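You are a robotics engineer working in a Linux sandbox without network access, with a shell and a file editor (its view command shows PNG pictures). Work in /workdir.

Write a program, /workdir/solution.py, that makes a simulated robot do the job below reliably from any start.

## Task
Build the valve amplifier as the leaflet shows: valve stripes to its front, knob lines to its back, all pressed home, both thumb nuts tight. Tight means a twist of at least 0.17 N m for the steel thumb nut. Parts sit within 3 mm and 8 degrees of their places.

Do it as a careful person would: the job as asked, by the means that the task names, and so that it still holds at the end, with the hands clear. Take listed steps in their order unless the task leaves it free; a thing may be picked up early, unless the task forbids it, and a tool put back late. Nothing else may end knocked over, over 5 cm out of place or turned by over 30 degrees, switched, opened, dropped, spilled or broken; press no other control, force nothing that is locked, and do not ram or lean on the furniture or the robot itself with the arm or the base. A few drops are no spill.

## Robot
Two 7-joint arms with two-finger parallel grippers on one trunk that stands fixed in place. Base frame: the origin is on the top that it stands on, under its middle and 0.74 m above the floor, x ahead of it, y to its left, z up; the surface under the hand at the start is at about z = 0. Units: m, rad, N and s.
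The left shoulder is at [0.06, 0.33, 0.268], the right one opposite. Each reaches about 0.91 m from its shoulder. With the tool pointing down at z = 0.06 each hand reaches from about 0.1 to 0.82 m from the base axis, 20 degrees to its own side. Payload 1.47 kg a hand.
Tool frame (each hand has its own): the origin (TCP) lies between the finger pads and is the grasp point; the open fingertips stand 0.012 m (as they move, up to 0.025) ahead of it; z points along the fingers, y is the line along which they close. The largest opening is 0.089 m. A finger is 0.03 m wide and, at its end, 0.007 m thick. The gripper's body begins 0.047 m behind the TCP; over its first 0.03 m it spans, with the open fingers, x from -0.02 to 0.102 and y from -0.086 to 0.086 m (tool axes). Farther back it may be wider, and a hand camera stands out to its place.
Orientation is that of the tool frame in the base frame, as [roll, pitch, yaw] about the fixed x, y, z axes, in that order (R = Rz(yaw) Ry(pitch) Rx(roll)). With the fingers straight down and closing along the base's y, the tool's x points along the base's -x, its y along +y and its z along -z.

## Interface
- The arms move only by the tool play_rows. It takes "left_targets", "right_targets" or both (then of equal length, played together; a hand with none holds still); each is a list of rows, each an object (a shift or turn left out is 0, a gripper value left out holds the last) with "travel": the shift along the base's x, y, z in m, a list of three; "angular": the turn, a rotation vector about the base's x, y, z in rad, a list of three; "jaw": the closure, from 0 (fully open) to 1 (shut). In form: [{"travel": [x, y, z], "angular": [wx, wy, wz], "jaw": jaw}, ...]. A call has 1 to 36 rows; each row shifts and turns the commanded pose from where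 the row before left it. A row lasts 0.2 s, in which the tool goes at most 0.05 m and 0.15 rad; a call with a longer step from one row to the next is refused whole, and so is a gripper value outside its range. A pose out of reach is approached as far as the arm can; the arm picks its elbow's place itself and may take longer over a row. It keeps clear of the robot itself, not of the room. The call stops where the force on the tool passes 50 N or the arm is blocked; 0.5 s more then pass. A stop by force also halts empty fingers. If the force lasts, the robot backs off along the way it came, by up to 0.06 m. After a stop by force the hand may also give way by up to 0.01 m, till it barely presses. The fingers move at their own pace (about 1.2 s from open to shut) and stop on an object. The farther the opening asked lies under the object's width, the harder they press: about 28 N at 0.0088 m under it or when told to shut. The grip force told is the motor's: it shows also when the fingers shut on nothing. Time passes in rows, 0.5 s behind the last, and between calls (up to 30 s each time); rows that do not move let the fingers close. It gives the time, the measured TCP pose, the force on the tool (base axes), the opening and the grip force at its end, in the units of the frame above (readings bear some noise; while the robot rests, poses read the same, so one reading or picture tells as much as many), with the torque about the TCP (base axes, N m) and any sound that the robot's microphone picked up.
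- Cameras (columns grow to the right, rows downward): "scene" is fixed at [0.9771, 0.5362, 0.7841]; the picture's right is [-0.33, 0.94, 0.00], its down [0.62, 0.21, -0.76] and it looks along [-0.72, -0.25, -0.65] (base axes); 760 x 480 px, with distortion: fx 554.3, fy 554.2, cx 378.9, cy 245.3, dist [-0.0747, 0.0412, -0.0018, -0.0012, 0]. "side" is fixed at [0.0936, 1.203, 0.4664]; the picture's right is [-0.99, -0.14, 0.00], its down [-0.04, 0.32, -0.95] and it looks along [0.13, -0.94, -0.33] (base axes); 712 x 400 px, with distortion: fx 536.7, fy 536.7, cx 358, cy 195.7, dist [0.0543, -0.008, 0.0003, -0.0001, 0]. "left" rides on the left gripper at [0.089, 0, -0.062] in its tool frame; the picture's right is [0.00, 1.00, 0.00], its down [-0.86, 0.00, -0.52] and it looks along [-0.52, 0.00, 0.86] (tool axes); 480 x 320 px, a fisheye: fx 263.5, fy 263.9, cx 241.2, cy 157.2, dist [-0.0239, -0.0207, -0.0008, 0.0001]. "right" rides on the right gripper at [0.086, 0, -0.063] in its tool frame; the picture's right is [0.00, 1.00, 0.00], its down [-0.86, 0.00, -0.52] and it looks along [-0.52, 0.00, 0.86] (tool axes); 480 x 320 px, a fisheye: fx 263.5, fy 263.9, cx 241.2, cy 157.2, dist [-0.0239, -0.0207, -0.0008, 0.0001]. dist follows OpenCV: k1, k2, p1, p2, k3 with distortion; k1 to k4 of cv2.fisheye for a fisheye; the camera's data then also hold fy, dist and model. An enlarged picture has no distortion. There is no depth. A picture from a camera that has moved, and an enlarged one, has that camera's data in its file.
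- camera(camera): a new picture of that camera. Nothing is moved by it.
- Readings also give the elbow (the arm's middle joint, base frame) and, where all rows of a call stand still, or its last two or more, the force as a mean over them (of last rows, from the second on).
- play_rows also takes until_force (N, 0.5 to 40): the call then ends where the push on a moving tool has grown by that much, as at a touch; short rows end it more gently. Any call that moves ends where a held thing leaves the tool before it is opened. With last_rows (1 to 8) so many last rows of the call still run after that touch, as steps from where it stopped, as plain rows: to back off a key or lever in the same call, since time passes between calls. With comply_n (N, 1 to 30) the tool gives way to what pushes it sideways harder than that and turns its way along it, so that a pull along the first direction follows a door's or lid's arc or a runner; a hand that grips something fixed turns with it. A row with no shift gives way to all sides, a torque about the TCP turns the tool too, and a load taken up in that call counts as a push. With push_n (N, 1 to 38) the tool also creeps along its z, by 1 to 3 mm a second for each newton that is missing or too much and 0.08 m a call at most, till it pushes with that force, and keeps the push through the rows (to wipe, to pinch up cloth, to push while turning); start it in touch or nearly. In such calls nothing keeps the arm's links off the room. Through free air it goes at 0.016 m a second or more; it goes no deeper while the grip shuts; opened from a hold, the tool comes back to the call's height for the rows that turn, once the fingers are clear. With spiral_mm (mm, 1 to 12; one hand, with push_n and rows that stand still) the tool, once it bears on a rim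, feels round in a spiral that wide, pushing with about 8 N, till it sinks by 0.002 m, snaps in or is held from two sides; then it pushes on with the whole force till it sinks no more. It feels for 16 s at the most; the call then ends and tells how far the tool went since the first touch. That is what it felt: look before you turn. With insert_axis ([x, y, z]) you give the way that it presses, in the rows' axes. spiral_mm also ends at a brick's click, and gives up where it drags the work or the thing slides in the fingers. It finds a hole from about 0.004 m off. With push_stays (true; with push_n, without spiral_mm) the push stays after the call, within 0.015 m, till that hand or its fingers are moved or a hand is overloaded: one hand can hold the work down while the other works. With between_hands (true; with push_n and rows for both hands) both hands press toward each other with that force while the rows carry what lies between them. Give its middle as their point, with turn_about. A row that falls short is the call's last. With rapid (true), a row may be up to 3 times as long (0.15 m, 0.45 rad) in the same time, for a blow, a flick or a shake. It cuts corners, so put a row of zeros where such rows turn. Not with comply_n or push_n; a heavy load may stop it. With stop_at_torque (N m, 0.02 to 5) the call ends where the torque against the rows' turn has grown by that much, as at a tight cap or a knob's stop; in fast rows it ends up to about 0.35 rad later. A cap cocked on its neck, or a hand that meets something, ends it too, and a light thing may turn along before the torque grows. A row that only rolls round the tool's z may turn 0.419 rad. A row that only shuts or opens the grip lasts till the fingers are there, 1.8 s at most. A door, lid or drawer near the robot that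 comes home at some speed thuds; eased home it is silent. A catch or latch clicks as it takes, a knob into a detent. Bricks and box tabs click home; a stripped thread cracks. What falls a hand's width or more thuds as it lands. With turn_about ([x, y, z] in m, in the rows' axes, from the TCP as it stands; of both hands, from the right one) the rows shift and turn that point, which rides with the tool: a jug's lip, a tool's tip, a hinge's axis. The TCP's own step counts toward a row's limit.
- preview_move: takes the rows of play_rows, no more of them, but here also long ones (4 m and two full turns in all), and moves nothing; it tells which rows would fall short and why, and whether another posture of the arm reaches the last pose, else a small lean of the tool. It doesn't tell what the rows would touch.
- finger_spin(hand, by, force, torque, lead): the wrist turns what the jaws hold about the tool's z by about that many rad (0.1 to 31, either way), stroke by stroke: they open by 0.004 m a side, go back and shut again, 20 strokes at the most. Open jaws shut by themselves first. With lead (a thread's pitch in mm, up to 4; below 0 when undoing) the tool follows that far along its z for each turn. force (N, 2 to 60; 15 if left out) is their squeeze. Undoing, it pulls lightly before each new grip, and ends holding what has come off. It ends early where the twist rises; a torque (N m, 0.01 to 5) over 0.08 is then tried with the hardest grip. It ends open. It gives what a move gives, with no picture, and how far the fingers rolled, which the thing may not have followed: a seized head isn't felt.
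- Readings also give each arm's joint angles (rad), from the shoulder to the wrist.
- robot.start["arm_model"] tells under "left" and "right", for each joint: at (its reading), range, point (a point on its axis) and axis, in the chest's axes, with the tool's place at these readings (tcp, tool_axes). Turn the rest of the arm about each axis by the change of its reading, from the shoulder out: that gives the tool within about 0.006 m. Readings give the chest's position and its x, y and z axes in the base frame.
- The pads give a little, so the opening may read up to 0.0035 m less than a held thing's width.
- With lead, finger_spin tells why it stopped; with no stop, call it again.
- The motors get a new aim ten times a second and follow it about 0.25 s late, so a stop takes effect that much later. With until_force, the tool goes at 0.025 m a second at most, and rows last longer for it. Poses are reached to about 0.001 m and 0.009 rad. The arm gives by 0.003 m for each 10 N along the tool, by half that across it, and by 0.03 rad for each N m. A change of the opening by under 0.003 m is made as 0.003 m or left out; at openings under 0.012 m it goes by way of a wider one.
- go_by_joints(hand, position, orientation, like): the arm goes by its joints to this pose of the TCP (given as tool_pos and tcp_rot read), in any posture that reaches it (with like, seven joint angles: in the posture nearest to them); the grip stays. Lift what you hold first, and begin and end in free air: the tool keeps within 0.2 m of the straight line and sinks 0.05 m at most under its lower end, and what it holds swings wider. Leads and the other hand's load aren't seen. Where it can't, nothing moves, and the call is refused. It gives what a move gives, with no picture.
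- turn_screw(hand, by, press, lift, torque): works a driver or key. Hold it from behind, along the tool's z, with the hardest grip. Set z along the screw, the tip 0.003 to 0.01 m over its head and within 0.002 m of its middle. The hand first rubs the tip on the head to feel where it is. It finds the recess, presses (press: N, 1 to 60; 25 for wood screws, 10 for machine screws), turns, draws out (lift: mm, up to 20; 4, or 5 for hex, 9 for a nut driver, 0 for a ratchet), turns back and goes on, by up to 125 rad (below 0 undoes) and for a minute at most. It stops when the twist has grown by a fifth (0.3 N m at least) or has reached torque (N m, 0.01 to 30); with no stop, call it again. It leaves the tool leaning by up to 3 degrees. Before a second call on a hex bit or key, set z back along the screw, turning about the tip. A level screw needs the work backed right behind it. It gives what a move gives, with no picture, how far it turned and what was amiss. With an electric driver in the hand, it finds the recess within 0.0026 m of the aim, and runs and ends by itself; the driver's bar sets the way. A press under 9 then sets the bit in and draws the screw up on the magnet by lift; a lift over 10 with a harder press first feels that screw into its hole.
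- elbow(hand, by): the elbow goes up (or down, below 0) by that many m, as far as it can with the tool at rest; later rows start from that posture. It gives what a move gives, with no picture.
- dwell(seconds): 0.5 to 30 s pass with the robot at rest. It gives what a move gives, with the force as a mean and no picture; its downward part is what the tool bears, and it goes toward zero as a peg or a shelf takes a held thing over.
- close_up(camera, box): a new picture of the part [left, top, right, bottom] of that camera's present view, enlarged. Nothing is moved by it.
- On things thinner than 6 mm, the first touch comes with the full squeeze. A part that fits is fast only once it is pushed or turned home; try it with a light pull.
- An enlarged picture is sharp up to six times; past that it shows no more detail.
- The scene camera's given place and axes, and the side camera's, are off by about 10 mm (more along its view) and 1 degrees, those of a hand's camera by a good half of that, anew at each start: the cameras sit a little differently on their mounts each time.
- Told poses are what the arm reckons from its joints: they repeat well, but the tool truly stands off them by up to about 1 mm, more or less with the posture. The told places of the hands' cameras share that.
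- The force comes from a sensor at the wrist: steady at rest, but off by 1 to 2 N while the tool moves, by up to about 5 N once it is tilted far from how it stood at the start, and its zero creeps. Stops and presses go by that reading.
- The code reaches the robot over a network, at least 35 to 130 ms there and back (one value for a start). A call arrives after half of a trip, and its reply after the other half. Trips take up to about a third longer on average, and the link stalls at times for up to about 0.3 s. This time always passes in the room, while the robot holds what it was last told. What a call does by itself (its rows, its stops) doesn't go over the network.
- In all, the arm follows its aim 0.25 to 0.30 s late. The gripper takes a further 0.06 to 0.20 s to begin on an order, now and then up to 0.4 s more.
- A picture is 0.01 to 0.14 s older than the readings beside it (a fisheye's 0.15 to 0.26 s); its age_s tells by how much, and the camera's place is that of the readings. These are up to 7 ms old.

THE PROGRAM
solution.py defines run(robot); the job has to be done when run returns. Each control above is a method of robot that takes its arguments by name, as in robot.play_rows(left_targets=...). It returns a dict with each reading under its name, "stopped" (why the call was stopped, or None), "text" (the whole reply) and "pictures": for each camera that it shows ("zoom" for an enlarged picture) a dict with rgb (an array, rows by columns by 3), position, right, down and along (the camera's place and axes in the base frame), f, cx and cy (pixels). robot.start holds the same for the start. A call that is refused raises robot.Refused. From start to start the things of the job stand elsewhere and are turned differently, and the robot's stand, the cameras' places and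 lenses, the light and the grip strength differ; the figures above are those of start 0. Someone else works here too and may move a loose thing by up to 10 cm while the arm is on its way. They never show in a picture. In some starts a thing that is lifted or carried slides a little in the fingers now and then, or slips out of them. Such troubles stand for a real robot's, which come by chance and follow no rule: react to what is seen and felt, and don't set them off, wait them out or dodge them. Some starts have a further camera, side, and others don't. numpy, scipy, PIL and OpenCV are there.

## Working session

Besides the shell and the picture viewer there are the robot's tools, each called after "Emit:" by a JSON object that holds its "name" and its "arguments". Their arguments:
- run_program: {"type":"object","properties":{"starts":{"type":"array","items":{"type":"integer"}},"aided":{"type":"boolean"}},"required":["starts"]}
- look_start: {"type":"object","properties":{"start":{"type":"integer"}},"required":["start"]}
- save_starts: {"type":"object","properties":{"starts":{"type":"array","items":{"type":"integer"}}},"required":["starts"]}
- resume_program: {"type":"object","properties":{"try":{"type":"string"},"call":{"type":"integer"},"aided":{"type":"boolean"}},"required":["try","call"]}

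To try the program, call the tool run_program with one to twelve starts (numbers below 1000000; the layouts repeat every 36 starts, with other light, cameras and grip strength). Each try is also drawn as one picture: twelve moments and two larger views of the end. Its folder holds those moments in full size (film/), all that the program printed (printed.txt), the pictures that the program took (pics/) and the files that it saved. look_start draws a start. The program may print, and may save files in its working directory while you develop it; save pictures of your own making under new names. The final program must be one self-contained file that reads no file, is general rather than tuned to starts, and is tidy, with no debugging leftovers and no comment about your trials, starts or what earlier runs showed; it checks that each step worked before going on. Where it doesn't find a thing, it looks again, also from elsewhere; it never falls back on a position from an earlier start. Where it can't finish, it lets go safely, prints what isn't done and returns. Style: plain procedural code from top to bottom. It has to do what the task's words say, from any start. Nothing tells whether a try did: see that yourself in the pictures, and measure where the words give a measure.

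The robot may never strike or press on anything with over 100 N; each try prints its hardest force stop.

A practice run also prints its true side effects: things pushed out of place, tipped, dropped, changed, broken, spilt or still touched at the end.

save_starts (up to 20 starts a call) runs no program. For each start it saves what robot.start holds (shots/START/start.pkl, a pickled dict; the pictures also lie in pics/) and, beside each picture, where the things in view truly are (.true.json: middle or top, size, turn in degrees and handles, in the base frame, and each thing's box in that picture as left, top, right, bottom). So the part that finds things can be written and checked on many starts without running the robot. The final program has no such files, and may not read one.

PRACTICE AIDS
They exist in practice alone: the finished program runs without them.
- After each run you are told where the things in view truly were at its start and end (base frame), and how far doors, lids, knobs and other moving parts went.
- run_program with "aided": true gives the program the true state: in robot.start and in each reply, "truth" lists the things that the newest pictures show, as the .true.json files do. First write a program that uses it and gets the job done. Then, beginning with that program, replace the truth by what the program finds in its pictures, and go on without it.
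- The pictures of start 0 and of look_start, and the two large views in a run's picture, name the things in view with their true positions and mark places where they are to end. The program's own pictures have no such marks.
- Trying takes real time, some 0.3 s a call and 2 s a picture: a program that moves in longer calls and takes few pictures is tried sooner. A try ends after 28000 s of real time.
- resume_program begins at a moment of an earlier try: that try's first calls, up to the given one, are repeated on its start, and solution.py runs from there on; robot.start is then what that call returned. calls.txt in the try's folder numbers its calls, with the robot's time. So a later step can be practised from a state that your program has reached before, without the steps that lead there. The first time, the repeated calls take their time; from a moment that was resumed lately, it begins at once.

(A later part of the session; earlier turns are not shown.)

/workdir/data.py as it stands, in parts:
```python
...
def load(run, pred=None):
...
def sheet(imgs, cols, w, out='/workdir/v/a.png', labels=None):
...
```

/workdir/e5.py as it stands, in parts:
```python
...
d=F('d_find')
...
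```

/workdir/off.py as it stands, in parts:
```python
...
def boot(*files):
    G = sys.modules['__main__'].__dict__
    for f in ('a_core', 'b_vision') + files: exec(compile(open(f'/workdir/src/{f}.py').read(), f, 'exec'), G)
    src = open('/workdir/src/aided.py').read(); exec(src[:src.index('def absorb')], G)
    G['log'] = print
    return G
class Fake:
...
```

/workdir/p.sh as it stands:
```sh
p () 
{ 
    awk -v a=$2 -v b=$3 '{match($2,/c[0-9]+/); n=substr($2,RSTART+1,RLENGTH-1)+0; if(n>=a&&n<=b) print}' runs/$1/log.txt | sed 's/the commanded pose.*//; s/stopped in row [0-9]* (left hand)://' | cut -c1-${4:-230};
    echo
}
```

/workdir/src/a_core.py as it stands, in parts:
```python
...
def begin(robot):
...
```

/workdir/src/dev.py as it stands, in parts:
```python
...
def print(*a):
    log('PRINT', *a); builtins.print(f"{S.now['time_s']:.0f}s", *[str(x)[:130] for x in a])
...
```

View /workdir/v/a.png

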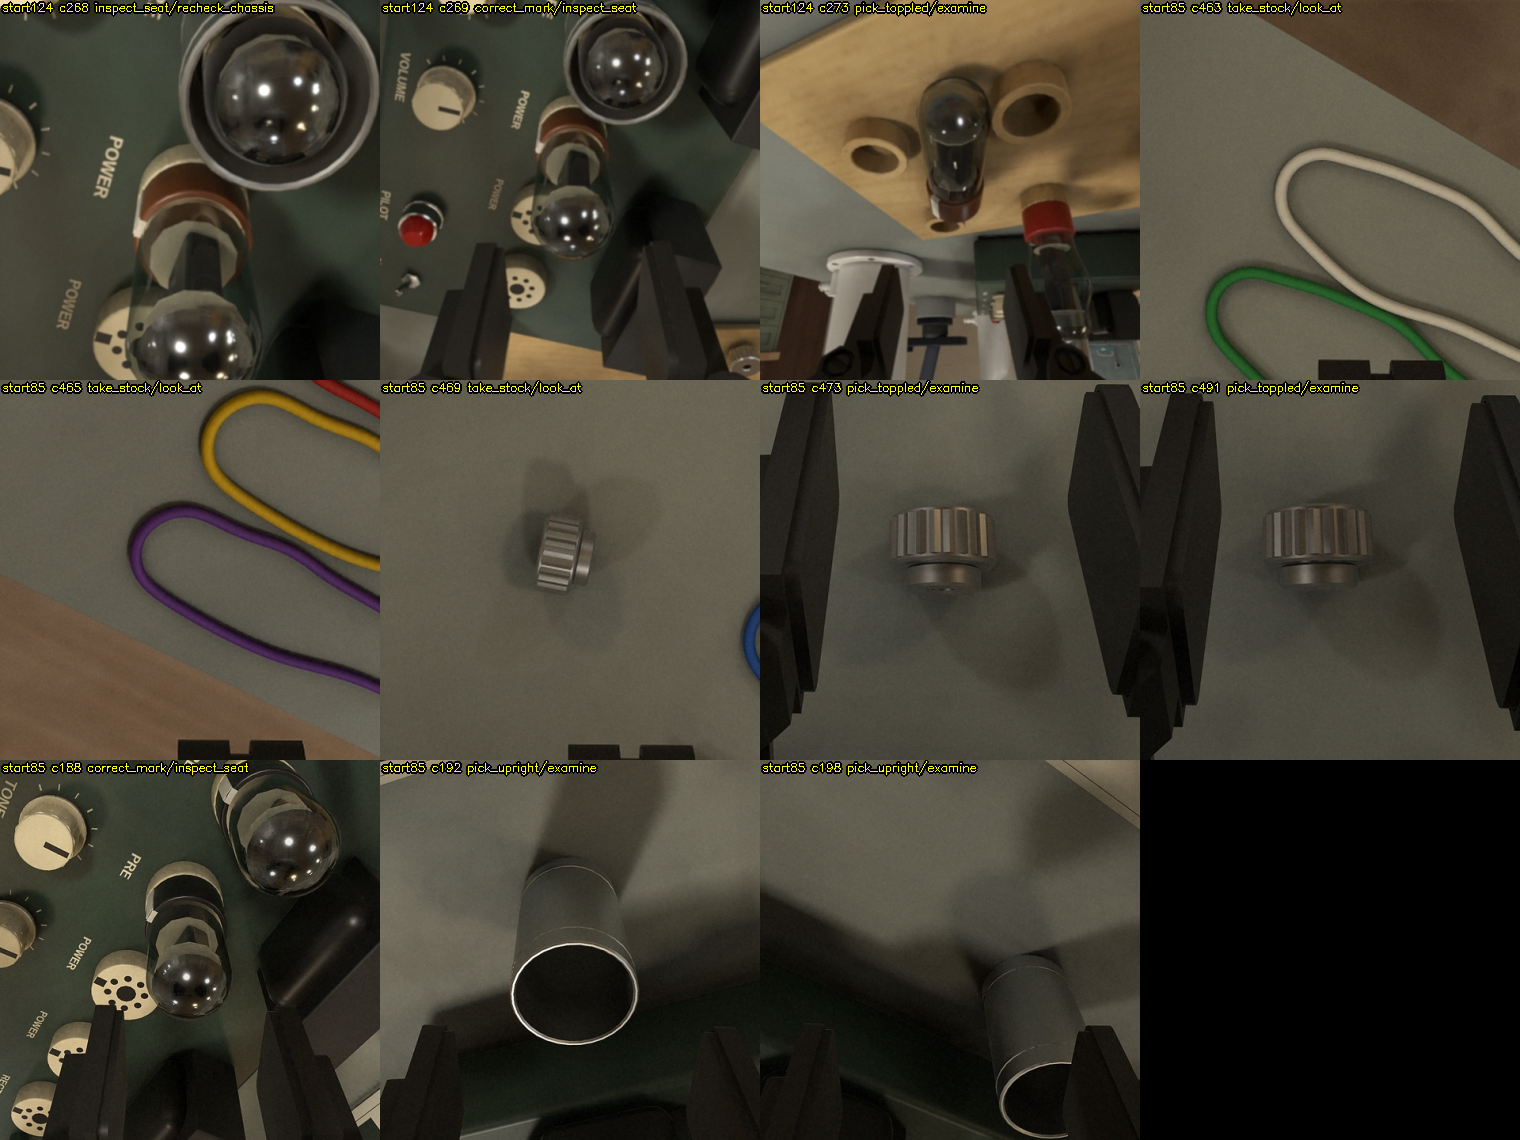

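```bash
cd /workdir && . ./p.sh; p 021_start85 363 400 200 | grep -v "swing/rise" | cut -c1-200 | head -40; for r in 96 91 113; do grep -n "PRINT" runs/021_start$r/log.txt | cut -c1-160; done; grep "PRINT\|HOLD\|DONE" runs/020_start55/log.txt | cut -c1-160 | tail
```

```text
[761s c363]  . recover/rise l [0.4056, -0.0873, 0.2498] F [0.2, -0.1, -0.1] w 0.034 q3,7 0.386 -2.161 
[764s c365]  . overview/swing l [0.3812, -0.0373, 0.3644] F [0.2, 0.0, -0.2] w 0.034 q3,7 0.063 -0.897 
[766s c366]  . search_for/overview l [0.3797, -0.0394, 0.3629] F [0.5, -0.3, -0.2] w 0.0 q3,7 0.068 -0.895 
[773s c370]  . look_at/travel l [0.3543, -0.1849, 0.2791] F [0.4, -0.3, -0.1] w 0.0 q3,7 0.215 -2.042 
[773s c371] RECOGNISE nut T 1.09 [0.465, -0.184, 0.018] -> knob sc 0.12/0.06 at [0.4652, -0.1849, 0.0197] yaw -0 tilt 103 ERR [251.2, -388.9, -44.3] yaw 84.8 truetilt 0
[773s c372] RECOGNISE nut T 1.00 [0.462, -0.16, 0.017] -> knob sc 0.14/0.06 at [0.4425, -0.1494, 0.0198] yaw -1 tilt 103 ERR [228.5, -353.4, -44.2] yaw 84.2 truetilt 0
[778s c373]  . look_at/travel l [0.1058, 0.0643, 0.3292] F [0.5, -0.4, -0.2] w 0.0 q3,7 0.253 -1.95 
[778s c374] RECOGNISE nut T 0.69 [0.217, 0.065, 0.068] -> cup sc 0.00/0.00 at [0.2461, 0.0661, 0.009] yaw 0 tilt 0
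[778s c375] RECOGNISE nut T 0.60 [0.235, 0.057, 0.063] -> nut sc 0.26/0.04 at [0.2466, 0.0435, 0.0644] yaw -87 tilt 87 ERR [-23.4, -308.5, -101.6] yaw 8.9 truetilt 0
[781s c376]  . overview/swing l [0.3806, 0.1629, 0.3638] F [0.4, -0.5, -0.2] w 0.0 q3,7 -0.026 -1.318 
[782s c377]  . search_for/overview l [0.38, 0.1613, 0.363] F [0.4, -0.3, -0.1] w 0.0 q3,7 -0.017 -1.312 
[790s c381]  . look_at/travel l [0.6141, -0.0018, 0.3242] F [0.7, 0.1, -0.3] w 0.0 q3,7 0.084 -2.974 left hand out of reach, approached as far as the arm can: row 17 (row 17: the arm is stretched; sho
[790s c381] PRINT Setback: the left hand could not go on: out of reach
[791s c382]  . look_at/travel l [0.6139, -0.0016, 0.3233] F [0.4, -0.4, -0.1] w 0.0 q3,7 0.082 -2.965 left hand out of reach, approached as far as the arm can: row 1 (row 1: the arm is stretched; shor
[791s c382] PRINT Setback: the left hand could not go on: out of reach
[791s c383] RECOGNISE nut T 1.28 [0.712, -0.063, 0.018] -> knob sc 0.43/0.05 at [0.714, -0.0419, 0.0203] yaw -83 tilt 95 ERR [500.0, -245.9, -43.7] yaw 2.3 truetilt 0
[798s c384]  . overview/swing l [0.3794, 0.2374, 0.3638] F [0.6, -0.3, 0.0] w 0.0 q3,7 0.019 2.056 
[799s c385]  . search_for/overview l [0.3799, 0.2389, 0.3635] F [0.6, -0.3, -0.1] w 0.0 q3,7 0.021 2.054 
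[806s c389]  . look_at/travel l [0.2884, 0.5664, 0.2752] F [0.6, -0.4, -0.1] w 0.0 q3,7 -0.792 1.312 
[806s c390] RECOGNISE nut  1.96 [0.29, 0.456, 0.012] -> cup sc 0.50/0.00 at [0.2898, 0.4596, 0.0161] yaw -0 tilt 0
[810s c392]  . travel/swing l [0.5023, 0.4142, 0.3211] F [0.5, -0.5, -0.3] w 0.0 q3,7 -0.028 1.381 
[812s c393]  . look_at/travel l [0.5035, 0.4137, 0.2794] F [0.6, -0.4, -0.1] w 0.0 q3,7 -0.024 1.388 
[812s c394] RECOGNISE nut T 1.31 [0.504, 0.304, 0.018] -> nut sc 0.57/0.00 at [0.5083, 0.2875, 0.0175] yaw 1 tilt 81 ERR [238.3, -64.5, -148.5] yaw 97.3 truetilt 0
[816s c395]  . look_at/travel l [0.2756, 0.4208, 0.4274] F [0.5, -0.3, -0.1] w 0.0 q3,7 -0.087 1.269 
[816s c396] RECOGNISE nut  1.02 [0.277, 0.31, 0.166] -> knob sc 0.44/0.27 at [0.2718, 0.3212, 0.1649] yaw -88 tilt 0 ERR [62.8, 11.2, 100.9] yaw 0.4 truetilt 0
[820s c397]  . look_at/travel l [0.1857, 0.582, 0.2833] F [0.3, -0.4, 0.0] w 0.0 q3,7 -0.546 0.899 
[820s c398] RECOGNISE nut T 0.99 [0.186, 0.472, 0.022] -> knob sc 0.25/0.07 at [0.175, 0.4767, 0.0198] yaw -179 tilt 98 ERR [-34.0, 166.7, -44.2] yaw -91.1 truetilt 0
[822s c400]  . overview/swing l [0.3807, 0.4368, 0.364] F [0.3, -0.3, 0.0] w 0.0 q3,7 0.031 1.487 

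58:[155s c73] PRINT GAIN knob: the knob is not where it was
320:[499s c269] PRINT second tall valve: something is in the way of the fingers at the tall
352:[556s c297] PRINT second tall valve: the tall has swung in the fingers
366:[588s c309] PRINT second tall valve: the tall is not where it was
552:[1152s c462] PRINT The amplifier is built.
188:[310s c169] PRINT first short valve: the short does not show between the fingers
460:[970s c381] PRINT The amplifier is built.
296:[494s c263] PRINT second shield: the shield is not where it was
500:[1074s c425] PRINT The amplifier is built.grep: runs/020_start55/log.txt: No such file or directory
```

```bash
cd /workdir && . ./p.sh; p 021_start96 263 318 200 | grep -v "swing/rise\|recover/rise"; p 021_start91 150 185 200 | grep -v "swing/rise\|recover/rise"
```

```text
[484s c263]   mark 1.01 yaw -91.6
[484s c263] SEAT tall sc 0.50/0.47 at [0.2819, 0.2045, 0.0975] yaw -92 tilt 0 ERR [-0.1, -0.5, -0.5] yaw 0.4 truetilt 0 MISS [0.1, 0.2, -0.5] skew -0.3
[484s c263] DONE first tall valve snap
[484s c263]   HOLD left [0.364, 0.4592, 0.033] psi 343 lean -0.15 w 0.029 mid [0.001, -0.0, 0.012] stand 104.6
[489s c265]  . travel/swing l [0.3642, 0.459, 0.3203] F [0.2, -0.9, -0.2] w 0.0378 q3,7 0.01 -0.62 
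[492s c266]  . pick_toppled/travel l [0.3637, 0.4591, 0.0947] F [0.2, -0.5, 0.1] w 0.0491 q3,7 -0.016 -0.559 
[492s c267] RECOGNISE tall T 0.45 [0.364, 0.459, 0.021] -> tall sc 0.51/0.40 at [0.3635, 0.4633, 0.0233] yaw 170 tilt 90 ERR [-0.5, 0.3, -0.7] yaw 88.9 truetilt 91
[492s c267] EXAMINE tall sc 0.51/0.40 at [0.364, 0.4631, 0.0239] yaw 21 tilt 90 ERR [0.0, 0.1, -0.1] yaw -60.5 truetilt 91
[492s c267]   HOLD left [0.3645, 0.463, 0.0365] psi 344 lean -0.15 w 0.029 mid [0.001, -0.0, 0.012] stand 104.5
[495s c268]  . take/travel l [0.3646, 0.4632, 0.098] F [0.4, -0.4, -0.1] w 0.0433 q3,7 -0.021 -0.56 
[499s c269]  . take/feel_along l [0.3647, 0.4634, 0.0461] F [0.5, -0.8, 1.3] w 0.0433 q3,7 -0.026 -0.532  TOUCH; 
[499s c269] PRINT second tall valve: something is in the way of the fingers at the tall
[502s c271]   HOLD left [0.388, 0.4562, 0.0344] psi 344 lean 0.00 w 0.029 mid [-0.025, 0.0, 0.01] stand 103.9
[505s c272]  . pick_toppled/travel l [0.3876, 0.4558, 0.096] F [0.6, -0.6, 0.2] w 0.0491 q3,7 -0.073 -0.632 
[505s c273] EXAMINE tall sc 0.51/0.40 at [0.3644, 0.463, 0.0242] yaw -5 tilt 90 ERR [0.4, 0.0, 0.2] yaw -86.2 truetilt 91
[505s c273]   HOLD left [0.3885, 0.4561, 0.0344] psi 344 lean 0.00 w 0.029 mid [-0.025, 0.0, 0.01] stand 103.9
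[507s c274]  . take/travel l [0.3876, 0.4558, 0.096] F [0.8, -0.5, 0.3] w 0.0433 q3,7 -0.073 -0.632 
[510s c275]  . take/feel_along l [0.3882, 0.4558, 0.0336] F [0.5, -0.2, -0.2] w 0.0433 q3,7 -0.077 -0.648 
[512s c276]  . take/set_fingers l [0.3882, 0.4557, 0.0341] F [0.5, -0.9, 1.3] w 0.0312 q3,7 -0.077 -0.648 
[513s c277]  . take/rise l [0.388, 0.4556, 0.0432] F [0.6, -0.2, -0.2] w 0.0312 q3,7 -0.079 -0.644 
[514s c278]  . take/rise l [0.3877, 0.4555, 0.0508] F [0.6, -0.5, -0.4] w 0.0312 q3,7 -0.079 -0.642 
[520s c279]  . lay_down/travel l [0.244, -0.0306, 0.0647] F [0.4, -0.3, -0.7] w 0.0312 q3,7 1.937 0.801 
[524s c280]  . lay_down/feel_along l [0.2444, -0.0306, 0.0345] F [0.2, -0.4, 0.8] w 0.0312 q3,7 2.112 0.677  TOUCH; 
[525s c281]  . let_go/set_fingers l [0.2444, -0.0306, 0.0344] F [0.4, -0.5, -0.2] w 0.0468 q3,7 2.114 0.677 
[527s c282]  . lay_down/rise l [0.2442, -0.0299, 0.0945] F [0.5, -0.1, -0.4] w 0.0468 q3,7 1.621 0.922 
[527s c282]   HOLD left [0.2272, -0.0306, 0.0387] psi 180 lean -0.34 w 0.029 mid [0.012, -0.0, 0.011] stand 0.0
[533s c284]  . travel/swing l [0.2273, -0.0307, 0.3201] F [0.3, -0.6, -0.6] w 0.0468 q3,7 0.042 -1.742 
[536s c285]  . pick_toppled/travel l [0.2272, -0.0303, 0.1005] F [0.4, -0.1, -0.2] w 0.0499 q3,7 0.073 -1.431 
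[536s c286] RECOGNISE tall T 0.00 [0.22, -0.031, 0.025] -> tall sc 0.47/0.38 at [0.2228, -0.0296, 0.0209] yaw 11 tilt 93 ERR [2.8, 0.4, -3.1] yaw -87.1 truetilt 91
[536s c286] EXAMINE tall sc 0.48/0.39 at [0.2234, -0.0296, 0.0202] yaw 9 tilt 93 ERR [3.4, 0.4, -3.8] yaw -88.9 truetilt 91
[536s c286]   HOLD left [0.2311, -0.0296, 0.0321] psi 180 lean -0.34 w 0.029 mid [0.011, -0.0, 0.009] stand 0.2
[540s c287]  . take/travel l [0.2309, -0.0294, 0.0939] F [0.5, -0.2, -0.5] w 0.0429 q3,7 0.068 -1.421 
[544s c288]  . take/feel_along l [0.2315, -0.0303, 0.0363] F [0.4, -0.3, 1.0] w 0.0433 q3,7 0.051 -1.22  TOUCH; 
[545s c289]  . take/set_fingers l [0.2316, -0.0296, 0.0373] F [0.7, 2.6, 3.7] w 0.032 q3,7 0.052 -1.218 
[546s c290]  . take/rise l [0.231, -0.0294, 0.0458] F [0.5, -0.1, -0.7] w 0.032 q3,7 0.061 -1.25 
[547s c291]  . take/rise l [0.2311, -0.0295, 0.0556] F [0.8, -0.6, -0.7] w 0.032 q3,7 0.072 -1.288 
[553s c293]  . travel/swing l [0.265, 0.5892, 0.3203] F [1.2, 0.2, -0.4] w 0.032 q3,7 -0.133 -2.485 
[556s c294]  . put_down/travel l [0.2657, 0.5875, 0.0866] F [0.7, 0.6, -0.7] w 0.032 q3,7 -0.056 -2.824 
[556s c297] LOAD tall sc 0.00/0.00 at [0.2759, 0.5703, 0.0877] yaw -61 tilt 11 ERR [2.9, -6.7, -11.3] yaw 170.3 truetilt 3 in tool [-37.3688, -0.3587, 24.0609]
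[556s c297] PRINT second tall valve: the tall has swung in the fingers
[571s c301]  . travel/swing l [0.4537, 0.5307, 0.3202] F [0.9, 0.3, -0.1] w 0.032 q3,7 0.009 -2.334 
[574s c302]  . lay_down/travel l [0.4546, 0.53, 0.0845] F [0.8, 0.3, -0.1] w 0.032 q3,7 0.014 -2.651 
[579s c303]  . lay_down/feel_along l [0.4547, 0.5299, 0.0472] F [0.7, 0.7, -0.2] w 0.0316 q3,7 -0.005 -2.69 
[580s c304]  . let_go/set_fingers l [0.4547, 0.5299, 0.0473] F [0.6, 0.7, 0.2] w 0.0484 q3,7 -0.005 -2.69 
[582s c305]  . lay_down/rise l [0.4544, 0.5295, 0.115] F [1.0, 0.3, 0.3] w 0.0484 q3,7 0.003 -2.623 
[582s c305]   grasp 1.2405 left [240.0, 239.0] 0.0
[586s c307]  . travel/swing l [0.4553, 0.5188, 0.321] F [0.7, -0.3, -0.2] w 0.0484 q3,7 0.024 -2.557 
[588s c308]  . pick_upright/travel l [0.455, 0.5183, 0.1437] F [0.6, -0.4, -0.1] w 0.0484 q3,7 0.009 -2.543 
[588s c309] RECOGNISE tall  0.00 [0.455, 0.51, 0.048] -> shield sc 0.22/0.13 at [0.447, 0.54, 0.02] yaw -92 tilt 93 ERR [164.0, 231.0, -65.0] yaw 42.1 truetilt 0
[588s c309] PRINT second tall valve: the tall is not where it was
[598s c313]  . overview/swing l [0.3801, 0.438, 0.364] F [0.7, -0.7, -0.4] w 0.0484 q3,7 0.031 1.485 
[600s c314]  . search_for/overview l [0.3794, 0.4386, 0.3629] F [0.5, -0.5, -0.4] w 0.0 q3,7 0.031 1.475 
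[609s c318]  . look_at/travel l [0.4132, 0.6699, 0.2846] F [0.5, -0.4, 0.0] w 0.0 q3,7 -0.463 0.787 

[278s c150]  . lower_onto/feel_along l [0.2069, 0.147, 0.084] F [-0.8, 0.4, 1.1] w 0.0207 q3,7 -0.024 1.236  TOUCH; 
[280s c151]  . fit_load/press_home l [0.2071, 0.1468, 0.0799] F [-8.0, 9.7, 24.1] w 0.0204 q3,7 -0.023 1.237 heard: snap
[281s c152]  . let_go/set_fingers l [0.207, 0.1469, 0.0798] F [-0.5, 0.3, 0.4] w 0.0297 q3,7 -0.021 1.237 
[283s c153]  . inspect_seat/rise l [0.2068, 0.1473, 0.1153] F [-0.2, 0.0, 0.1] w 0.0297 q3,7 -0.016 1.223 
[284s c154]  . inspect_seat/rest l [0.2069, 0.1472, 0.115] F [-0.4, 0.3, 0.2] w 0.0297 q3,7 -0.016 1.223 
[284s c155] CHASSIS chassis sc 0.73/0.16 at [0.2722, 0.2223, -0.0] yaw -92 tilt 0 ERR [-0.8, 0.3, -0.0] yaw -0.3 truetilt 0
[284s c156] SEAT cap sc 0.64/0.56 at [0.2074, 0.147, 0.0648] yaw -92 tilt 1 ERR [0.4, 0.0, 0.8] yaw -8.3 truetilt 0 MISS [-0.2, 0.5, 0.8] skew 0.0
[284s c156] DONE lamp cap snap
[284s c156]   grasp 4.4457 left [118.0, 118.0] 0.0
[291s c157]  . pick_upright/travel l [0.2149, 0.4526, 0.1322] F [-0.3, 0.4, 0.4] w 0.0477 q3,7 -0.691 1.944 
[291s c158] RECOGNISE short  0.63 [0.214, 0.453, 0.046] -> short sc 0.55/0.53 at [0.2144, 0.4546, 0.0471] yaw -92 tilt 0 ERR [-0.6, -0.4, 0.1] yaw -27.3 truetilt 0
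[291s c158] EXAMINE short sc 0.56/0.52 at [0.2145, 0.4545, 0.047] yaw -92 tilt 0 ERR [-0.5, -0.5, -0.0] yaw -27.3 truetilt 0
[291s c158]   mark 0.65 yaw -67.8
[291s c158]   grasp 2.9471 left [122.0, 98.0] 0.0
[294s c159]  . take/travel l [0.2149, 0.4538, 0.1334] F [-0.5, 0.3, 0.5] w 0.0477 q3,7 -0.675 2.002 
[297s c160]  . take/feel_along l [0.2155, 0.4531, 0.0774] F [-0.3, 0.4, 0.6] w 0.0477 q3,7 -0.84 2.018 
[299s c161]  . take/set_fingers l [0.2151, 0.4538, 0.0777] F [-0.5, 0.5, 0.5] w 0.0279 q3,7 -0.841 2.014 
[300s c162]  . take/rise l [0.2149, 0.4538, 0.0869] F [-0.5, 0.4, 0.1] w 0.0279 q3,7 -0.82 2.018 
[301s c163]  . take/rise l [0.215, 0.4538, 0.0958] F [-0.5, 0.4, 0.1] w 0.0279 q3,7 -0.789 2.012 
[305s c164]  . lower_onto/travel l [0.2769, 0.325, 0.1537] F [-0.5, 0.4, 0.1] w 0.0279 q3,7 -0.333 1.995 
[305s c165]   mark 0.20 yaw -87.1
[305s c165] LOAD short sc 0.00/0.00 at [0.2764, 0.3256, 0.1231] yaw -92 tilt 0 ERR [-0.6, -0.4, 0.1] yaw -3.0 truetilt 0 in tool [0.1849, -0.4328, 67.6048]
[305s c166] CHASSIS chassis sc 0.49/0.08 at [0.272, 0.2222, -0.0] yaw -92 tilt 0 ERR [-1.0, 0.2, -0.0] yaw -0.3 truetilt 0
[307s c167]  . fit_load/lower_onto l [0.2773, 0.3247, 0.1375] F [-0.3, 0.3, 0.1] w 0.0279 q3,7 -0.344 1.993 
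[310s c168]  . lower_onto/feel_along l [0.277, 0.3244, 0.1218] F [-1.0, 0.5, 1.2] w 0.0279 q3,7 -0.351 1.99  TOUCH; 
[310s c169] PRINT first short valve: the short does not show between the fingers
[315s c172]  . lower_onto/travel l [0.2764, 0.3249, 0.1535] F [-0.3, 0.3, 0.3] w 0.0279 q3,7 -0.309 1.983 
[315s c173]   mark 0.46 yaw -89.3
[315s c173] LOAD short sc 0.00/0.00 at [0.2761, 0.3254, 0.1229] yaw -89 tilt 0 ERR [-0.9, -0.6, -0.1] yaw -0.3 truetilt 0 in tool [-0.1957, -0.3085, 67.6314]
[315s c174] CHASSIS chassis sc 0.51/0.08 at [0.2722, 0.2222, -0.0] yaw -92 tilt 0 ERR [-0.8, 0.2, -0.0] yaw -0.3 truetilt 0
[318s c175]  . fit_load/lower_onto l [0.2771, 0.3257, 0.1377] F [-0.2, 0.4, 0.2] w 0.0279 q3,7 -0.351 1.95 
[319s c176]  . lower_onto/feel_along l [0.277, 0.3252, 0.1308] F [-0.7, -0.1, 0.1] w 0.0279 q3,7 -0.354 1.948  TOUCH; 
[319s c177]   mark 0.63 yaw -91.8
[319s c177] LOAD short sc 0.00/0.00 at [0.2764, 0.3263, 0.1002] yaw -92 tilt 1 ERR [-0.6, -0.7, 0.2] yaw 0.2 truetilt 0 in tool [0.3176, -0.4472, 67.5562]
[323s c178]  . sinks_to/feel_along l [0.277, 0.325, 0.1219] F [-1.0, 0.1, 1.4] w 0.0279 q3,7 -0.36 1.948  TOUCH; 
[323s c179]   mark 0.67 yaw -91.7
[323s c179] LOAD short sc 0.00/0.00 at [0.2765, 0.3261, 0.0913] yaw -92 tilt 1 ERR [-0.5, 0.1, 0.3] yaw 0.3 truetilt 0 in tool [0.2261, -0.3917, 67.5784]
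[326s c180]  . fit_load/press_home l [0.2769, 0.3248, 0.1206] F [-14.2, -5.7, 24.7] w 0.0279 q3,7 -0.363 1.943 heard: snap
[328s c181]  . let_go/set_fingers l [0.2767, 0.3247, 0.1206] F [-0.4, 0.3, 0.5] w 0.0369 q3,7 -0.361 1.943 
[329s c182]  . inspect_seat/rise l [0.2768, 0.3256, 0.1681] F [-0.4, 0.3, 0.3] w 0.0369 q3,7 -0.298 1.936 
[330s c183]  . inspect_seat/rest l [0.277, 0.3256, 0.1681] F [-0.4, 0.2, 0.3] w 0.0369 q3,7 -0.3 1.934 
[330s c184] CHASSIS nothing
[330s c185]   mark 0.95 yaw -92.9
[330s c185] SEAT short sc 0.35/0.20 at [0.2762, 0.3258, 0.0906] yaw -93 tilt 0 ERR [-0.8, -0.2, 0.6] yaw -0.9 truetilt 0 MISS [0.6, -0.2, 0.6] skew -0.5
[330s c185] DONE first short valve snap
[330s c185]   grasp 2.4004 left [128.0, 128.0] 0.0
```

```bash
cd /workdir && . ./p.sh; p 021_start96 319 362 200 | grep -v "swing/rise\|recover/rise" | head -50; cat > s1.py <<'E'
from off import *
boot('c_shapes','d_find','e_work')
begin(Fake('021_start96'))
a=load('021_start96',lambda d:d['call'] in (267,286,296,297,309) or 330<=d['call']<=345)
begin(Fake('021_start91'))
b=load('021_start91',lambda d:d['call'] in (165,169,185))
V=a+b
sheet([v['rgb'] for v in V],4,380,labels=[f"{v['run'][4:]} c{v['call']} {'/'.join(v['stack'][-2:])}" for v in V])
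E
python s1.py
```

```text
[609s c319] RECOGNISE tall T 1.21 [0.414, 0.559, 0.023] -> tall sc 0.52/0.41 at [0.4139, 0.5589, 0.0236] yaw -130 tilt 90 ERR [0.9, 0.9, -1.4] yaw -172.3 truetilt 91
[609s c319]   HOLD left [0.4176, 0.555, 0.0388] psi 133 lean -0.60 w 0.029 mid [0.013, 0.0, 0.009] stand 0.0
[614s c321]  . travel/swing l [0.4175, 0.5551, 0.3205] F [0.8, 0.5, 0.0] w 0.0 q3,7 -0.045 1.306 
[617s c322]  . pick_toppled/travel l [0.4176, 0.5555, 0.1004] F [0.7, 0.6, 0.0] w 0.0491 q3,7 -0.044 0.909 
[617s c323] RECOGNISE tall T 0.52 [0.414, 0.559, 0.024] -> tall sc 0.44/0.37 at [0.4132, 0.5589, 0.0245] yaw -131 tilt 91 ERR [0.2, 0.9, -0.5] yaw -173.3 truetilt 91
[617s c323] EXAMINE tall sc 0.44/0.38 at [0.4136, 0.5585, 0.024] yaw -132 tilt 91 ERR [0.6, 0.5, -1.0] yaw -174.1 truetilt 91
[617s c323]   HOLD left [0.4007, 0.5719, 0.0386] psi 134 lean -0.60 w 0.029 mid [-0.007, -0.0, 0.023] stand 0.0
[622s c324]  . pick_toppled/travel l [0.4007, 0.5722, 0.1006] F [0.9, 0.1, 0.2] w 0.0491 q3,7 -0.077 0.88 
[622s c325] EXAMINE tall sc 0.47/0.40 at [0.4142, 0.5579, 0.0238] yaw -131 tilt 91 ERR [1.2, -0.1, -1.2] yaw -172.8 truetilt 91
[622s c325]   HOLD left [0.4013, 0.5713, 0.0381] psi 134 lean -0.60 w 0.029 mid [-0.007, -0.0, 0.022] stand 0.0
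[625s c326]  . take/travel l [0.4016, 0.572, 0.0994] F [0.9, 0.4, 0.2] w 0.0433 q3,7 -0.075 0.88 
[629s c327]  . take/feel_along l [0.4012, 0.5716, 0.0376] F [0.4, 0.3, 0.0] w 0.0433 q3,7 -0.056 0.731 
[630s c328]  . take/set_fingers l [0.4012, 0.5721, 0.0381] F [0.1, 0.3, 1.4] w 0.0296 q3,7 -0.058 0.731 
[631s c329]  . take/rise l [0.4014, 0.5715, 0.0465] F [0.7, 0.2, -0.7] w 0.0296 q3,7 -0.061 0.752 
[632s c330]  . take/rise l [0.4014, 0.5718, 0.056] F [0.8, 0.3, -0.4] w 0.0296 q3,7 -0.066 0.773 
[639s c332]  . travel/swing l [0.2458, 0.5678, 0.321] F [1.1, 0.6, -0.9] w 0.0296 q3,7 -0.042 -2.157 
[641s c333]  . put_down/travel l [0.2466, 0.5665, 0.113] F [0.9, 0.6, -0.8] w 0.0296 q3,7 -0.065 -2.637 
[641s c335] LOAD tall sc 0.00/0.00 at [0.2595, 0.5607, 0.0939] yaw -12 tilt 1 ERR [0.5, 0.7, -0.1] yaw 50.6 truetilt 0 in tool [-46.0483, -0.1561, 46.7578]
[644s c336]  . put_down l [0.2782, 0.5509, 0.0915] F [0.7, 0.6, -0.6] w 0.0296 q3,7 -0.012 -2.679 
[648s c337]  . put_down/feel_along l [0.2783, 0.5514, 0.0737] F [0.9, 0.7, 0.2] w 0.0296 q3,7 -0.012 -2.735  TOUCH; 
[649s c338]  . let_go/set_fingers l [0.2781, 0.5504, 0.0735] F [0.9, 0.2, 0.0] w 0.0452 q3,7 -0.012 -2.735 
[650s c339]  . put_down/rise l [0.2782, 0.55, 0.134] F [0.9, 0.5, -0.2] w 0.0452 q3,7 -0.037 -2.55 
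[650s c339]   grasp 0.8337 left [318.0, 239.0] 0.0
[654s c341]  . travel/swing l [0.2914, 0.5455, 0.3207] F [0.6, -0.2, 0.1] w 0.0452 q3,7 -0.03 -1.473 
[656s c342]  . pick_upright/travel l [0.2907, 0.5452, 0.1494] F [0.6, -0.2, 0.2] w 0.0491 q3,7 -0.072 -1.461 
[656s c343] RECOGNISE tall  0.00 [0.291, 0.545, 0.055] -> tall sc 0.53/0.47 at [0.2912, 0.5452, 0.0559] yaw -91 tilt 0 ERR [1.2, 0.2, 0.9] yaw -27.3 truetilt 0
[656s c343] EXAMINE tall sc 0.55/0.49 at [0.2908, 0.5456, 0.055] yaw -91 tilt 0 ERR [0.8, 0.6, -0.0] yaw -27.3 truetilt 0
[656s c343]   mark 0.12 yaw -23.5
[662s c344]  . change_side/travel l [0.2905, 0.5451, 0.1499] F [0.3, -0.5, -0.2] w 0.0491 q3,7 0.323 0.496 
[662s c345] EXAMINE tall sc 0.55/0.51 at [0.2914, 0.545, 0.055] yaw -91 tilt 0 ERR [1.4, -0.0, -0.0] yaw -27.3 truetilt 0
[662s c345]   mark 0.10 yaw -150.8
[666s c346]  . change_side/travel l [0.2907, 0.5448, 0.1497] F [0.2, -0.2, -0.3] w 0.0491 q3,7 0.695 2.238 
[666s c347] EXAMINE tall sc 0.54/0.47 at [0.292, 0.5452, 0.055] yaw -91 tilt 0 ERR [2.0, 0.2, -0.0] yaw -27.3 truetilt 0
[666s c347]   mark 1.12 yaw -63.9
[666s c347]   grasp 1.282 left [266.0, 239.0] 0.0
[674s c348]  . pick_upright/travel l [0.2906, 0.5447, 0.1496] F [0.5, -0.3, -0.3] w 0.0491 q3,7 -0.215 -2.232 
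[675s c349]  . pick_upright/travel l [0.2908, 0.5447, 0.1496] F [0.1, -0.4, -0.1] w 0.0491 q3,7 -0.227 -2.292 
[675s c350] EXAMINE tall sc 0.55/0.50 at [0.2912, 0.5454, 0.055] yaw -64 tilt 0 ERR [1.2, 0.4, -0.0] yaw 0.1 truetilt 0
[675s c350]   mark 0.64 yaw -63.3
[675s c350]   grasp 0.8852 left [267.0, 239.0] 0.0
[677s c351]  . take/travel l [0.2896, 0.5453, 0.1493] F [0.2, -0.1, -0.2] w 0.0491 q3,7 -0.227 -2.286 
[681s c352]  . take/feel_along l [0.2899, 0.5454, 0.087] F [0.6, -0.1, -0.1] w 0.0491 q3,7 -0.264 -2.3 
[682s c353]  . take/set_fingers l [0.2899, 0.5454, 0.0869] F [0.6, -0.3, 0.3] w 0.0293 q3,7 -0.264 -2.3 
[683s c354]  . take/rise l [0.2892, 0.5447, 0.0945] F [0.3, -0.1, -0.9] w 0.0293 q3,7 -0.26 -2.295 
[684s c355]  . take/rise l [0.2899, 0.5449, 0.1056] F [0.5, -0.8, -0.7] w 0.0293 q3,7 -0.257 -2.29 
[689s c356]  . lower_onto/travel l [0.2808, 0.1539, 0.163] F [0.2, -0.2, -0.2] w 0.0293 q3,7 0.705 -1.892 
[689s c357]   mark 0.74 yaw -91.8
[689s c357] LOAD tall sc 0.00/0.00 at [0.2807, 0.1544, 0.1311] yaw -92 tilt 0 ERR [0.7, 0.4, 0.1] yaw 0.2 truetilt 0 in tool [-0.7269, 0.1678, 76.9477]
[689s c358] CHASSIS chassis sc 0.84/0.25 at [0.2817, 0.2052, -0.0] yaw -91 tilt 0 ERR [-0.3, 0.2, -0.0] yaw -0.3 truetilt 0
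[691s c359]  . fit_load/lower_onto l [0.2808, 0.1539, 0.1476] F [0.5, 0.1, -0.1] w 0.0293 q3,7 0.733 -1.883 
```

View /workdir/v/a.png

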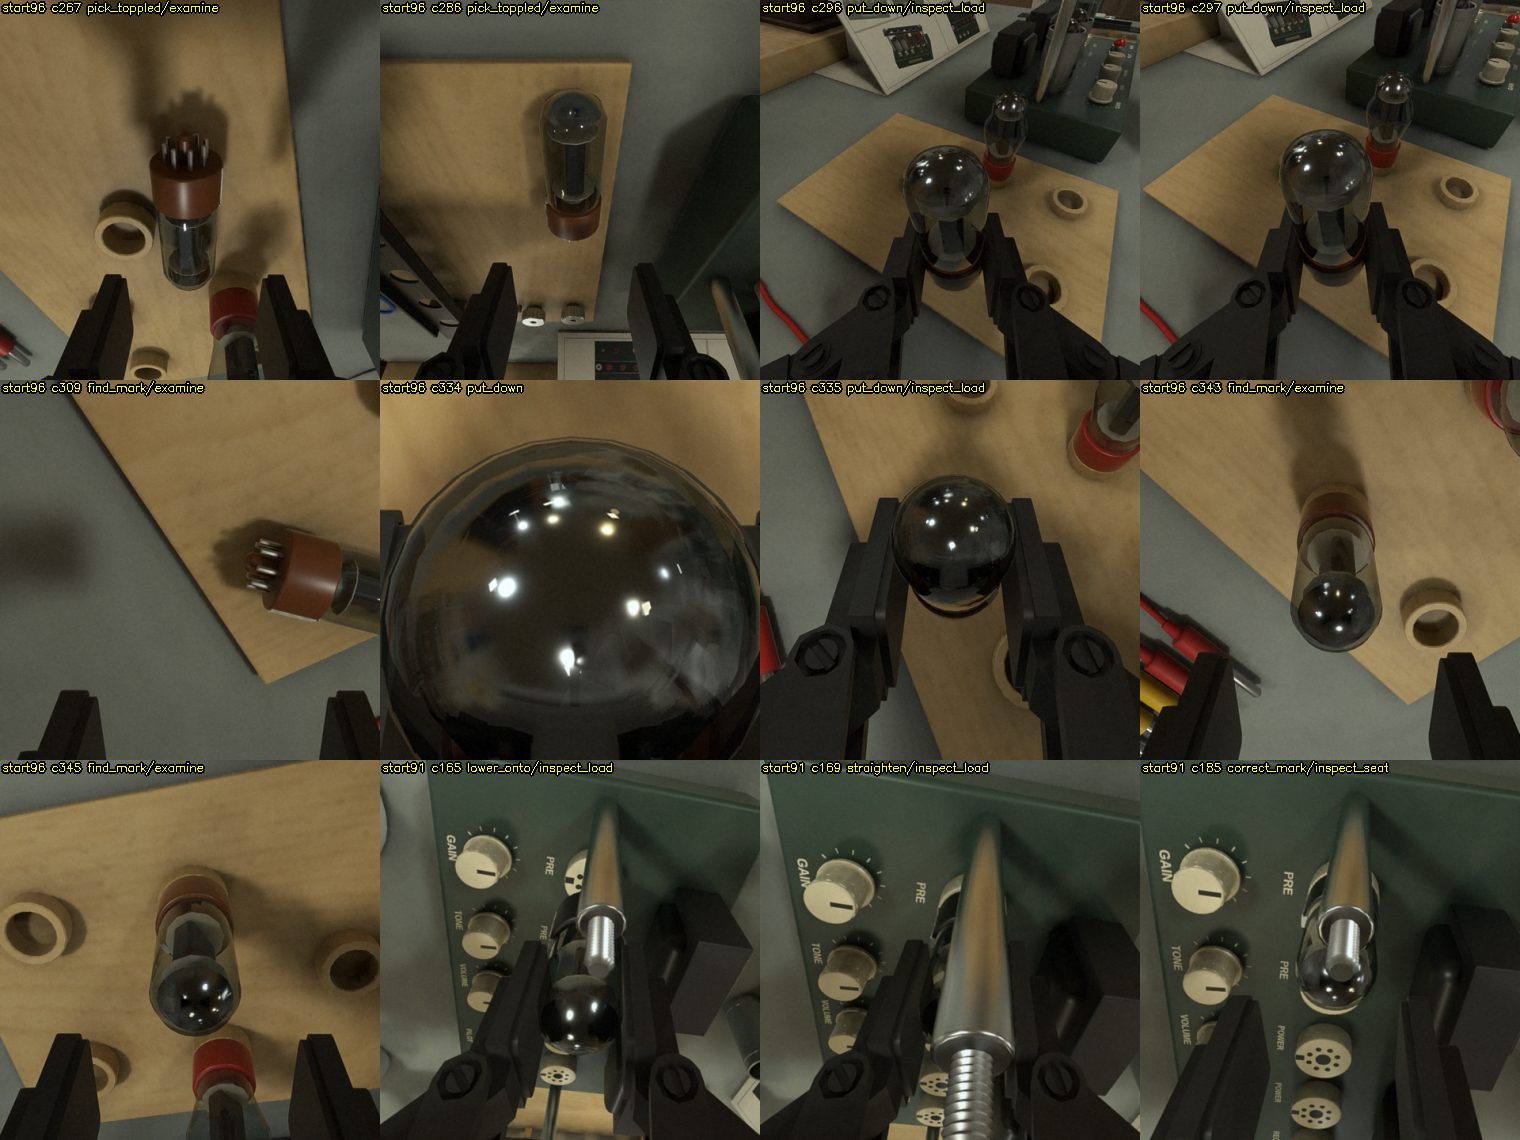

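```bash
cd /workdir && for r in runs/021_*; do echo -n "${r#runs/021_start}: "; grep "SEAT knob" $r/log.txt | sed -E 's/.*\] yaw (-?[0-9.]+) truetilt.*skew (-?[0-9.]+)/err \1 skew \2;/' | tr '\n' ' '; echo; done; . ./p.sh; p 021_start82 64 90 190 | grep "mark\|LOAD\|SEAT\|EXAM\|grasp\|press\|straighten"; python - <<'E'
import json,glob,numpy as np
D=[]
for s in range(36):
    t=json.load(open(glob.glob(f'/workdir/shots/{s}/pics/*scene.true.json')[0]))
    t=t if isinstance(t,list) else t.get('things',t)
    c=[x for x in t if 'chassis' in x['name']][0]
    p=np.array(c.get('centre') or c.get('middle'))
    D.append((s,round(np.hypot(p[0]-.06,p[1]-.33),2),round(np.hypot(p[0]-.06,p[1]+.33),2)))
print(D)
E
```

```text
106: err -1.3 skew -1.1; err -0.3 skew 2.0; err 0.9 skew 4.1; 
111: 
113: err 0.4 skew 3.8; err 0.7 skew 4.2; err -0.4 skew 2.0; 
114: err -0.8 skew -2.5; err -1.3 skew -3.9; err -1.9 skew -3.4; 
124: err -1.7 skew -4.7; err 1.0 skew 3.9; err -0.2 skew 2.7; 
82: err 1.9 skew 4.6; err 1.5 skew 4.2; err 0.3 skew 4.1; 
85: err -1.5 skew -1.8; err 1.4 skew 3.0; err 0.3 skew 3.0; 
87: 
91: err -1.4 skew -2.1; err 1.5 skew 4.8; err 1.2 skew 3.5; 
93: err -0.4 skew -0.1; err 1.4 skew 2.7; err 0.5 skew 1.9; 
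96: err -2.2 skew -5.0; err -0.7 skew -2.5; err -1.2 skew -4.9; 
98: err -0.7 skew -3.2; err -0.7 skew -4.2; err 0.0 skew -4.4; 
[148s c70]   grasp 2.0084 left [-79.0, -79.0] 0.0
[157s c72] EXAMINE knob sc 0.69/0.63 at [0.3508, -0.0311, 0.018] yaw -89 tilt 1 ERR [0.8, -1.1, -0.0] yaw 41.2 truetilt 0
[157s c72]   mark 1.30 yaw -130.5
[157s c72]   grasp 1.9079 left [-81.0, -39.0] 0.0
[171s c79]   mark 0.80 yaw -91.1
[171s c79] LOAD knob sc 0.00/0.00 at [0.249, 0.3144, 0.0944] yaw -91 tilt 1 ERR [-0.0, 0.4, -0.6] yaw -3.1 truetilt 0 in tool [-3.69, 0.4293, 29.461]
[174s c83]   mark 0.80 yaw -89.0
[174s c83] LOAD knob sc 0.00/0.00 at [0.2508, 0.3143, 0.074] yaw -89 tilt 1 ERR [-0.2, 0.3, -1.0] yaw -3.0 truetilt 0 in tool [-3.7078, 0.4337, 29.7891]
[180s c86]   mark 0.89 yaw -89.8
[180s c86] LOAD knob sc 0.00/0.00 at [0.2498, 0.316, 0.0645] yaw -90 tilt 1 ERR [-0.2, 0.0, -0.5] yaw -3.8 truetilt 1 in tool [-3.8237, 0.6313, 29.7668]
[183s c87]  . fit_load/press_home l [0.253, 0.3139, 0.0837] F [-12.1, -0.1, 25.4] w 0.0215 q3,7 -0.738 -0.072 heard: snap
[(0, np.float64(0.24), np.float64(0.59)), (1, np.float64(0.25), np.float64(0.58)), (2, np.float64(0.27), np.float64(0.59)), (3, np.float64(0.29), np.float64(0.58)), (4, np.float64(0.25), np.float64(0.59)), (5, np.float64(0.47), np.float64(0.38)), (6, np.float64(0.27), np.float64(0.58)), (7, np.float64(0.27), np.float64(0.57)), (8, np.float64(0.24), np.float64(0.56)), (9, np.float64(0.27), np.float64(0.59)), (10, np.float64(0.28), np.float64(0.6)), (11, np.float64(0.23), np.float64(0.58)), (12, np.float64(0.27), np.float64(0.56)), (13, np.float64(0.25), np.float64(0.58)), (14, np.float64(0.27), np.float64(0.57)), (15, np.float64(0.47), np.float64(0.41)), (16, np.float64(0.24), np.float64(0.57)), (17, np.float64(0.25), np.float64(0.56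)), (18, np.float64(0.25), np.float64(0.58)), (19, np.float64(0.24), np.float64(0.59)), (20, np.float64(0.25), np.float64(0.58)), (21, np.float64(0.26), np.float64(0.57)), (22, np.float64(0.28), np.float64(0.58)), (23, np.float64(0.26), np.float64(0.59)), (24, np.float64(0.25), np.float64(0.58)), (25, np.float64(0.26), np.float64(0.58)), (26, np.float64(0.23), np.float64(0.58)), (27, np.float64(0.23), np.float64(0.59)), (28, np.float64(0.32), np.float64(0.58)), (29, np.float64(0.26), np.float64(0.56)), (30, np.float64(0.26), np.float64(0.56)), (31, np.float64(0.24), np.float64(0.58)), (32, np.float64(0.28), np.float64(0.57)), (33, np.float64(0.28), np.float64(0.59)), (34, np.float64(0.24), np.float64(0.56)), (35, np.float64(0.25), np.float64(0.56))]
```

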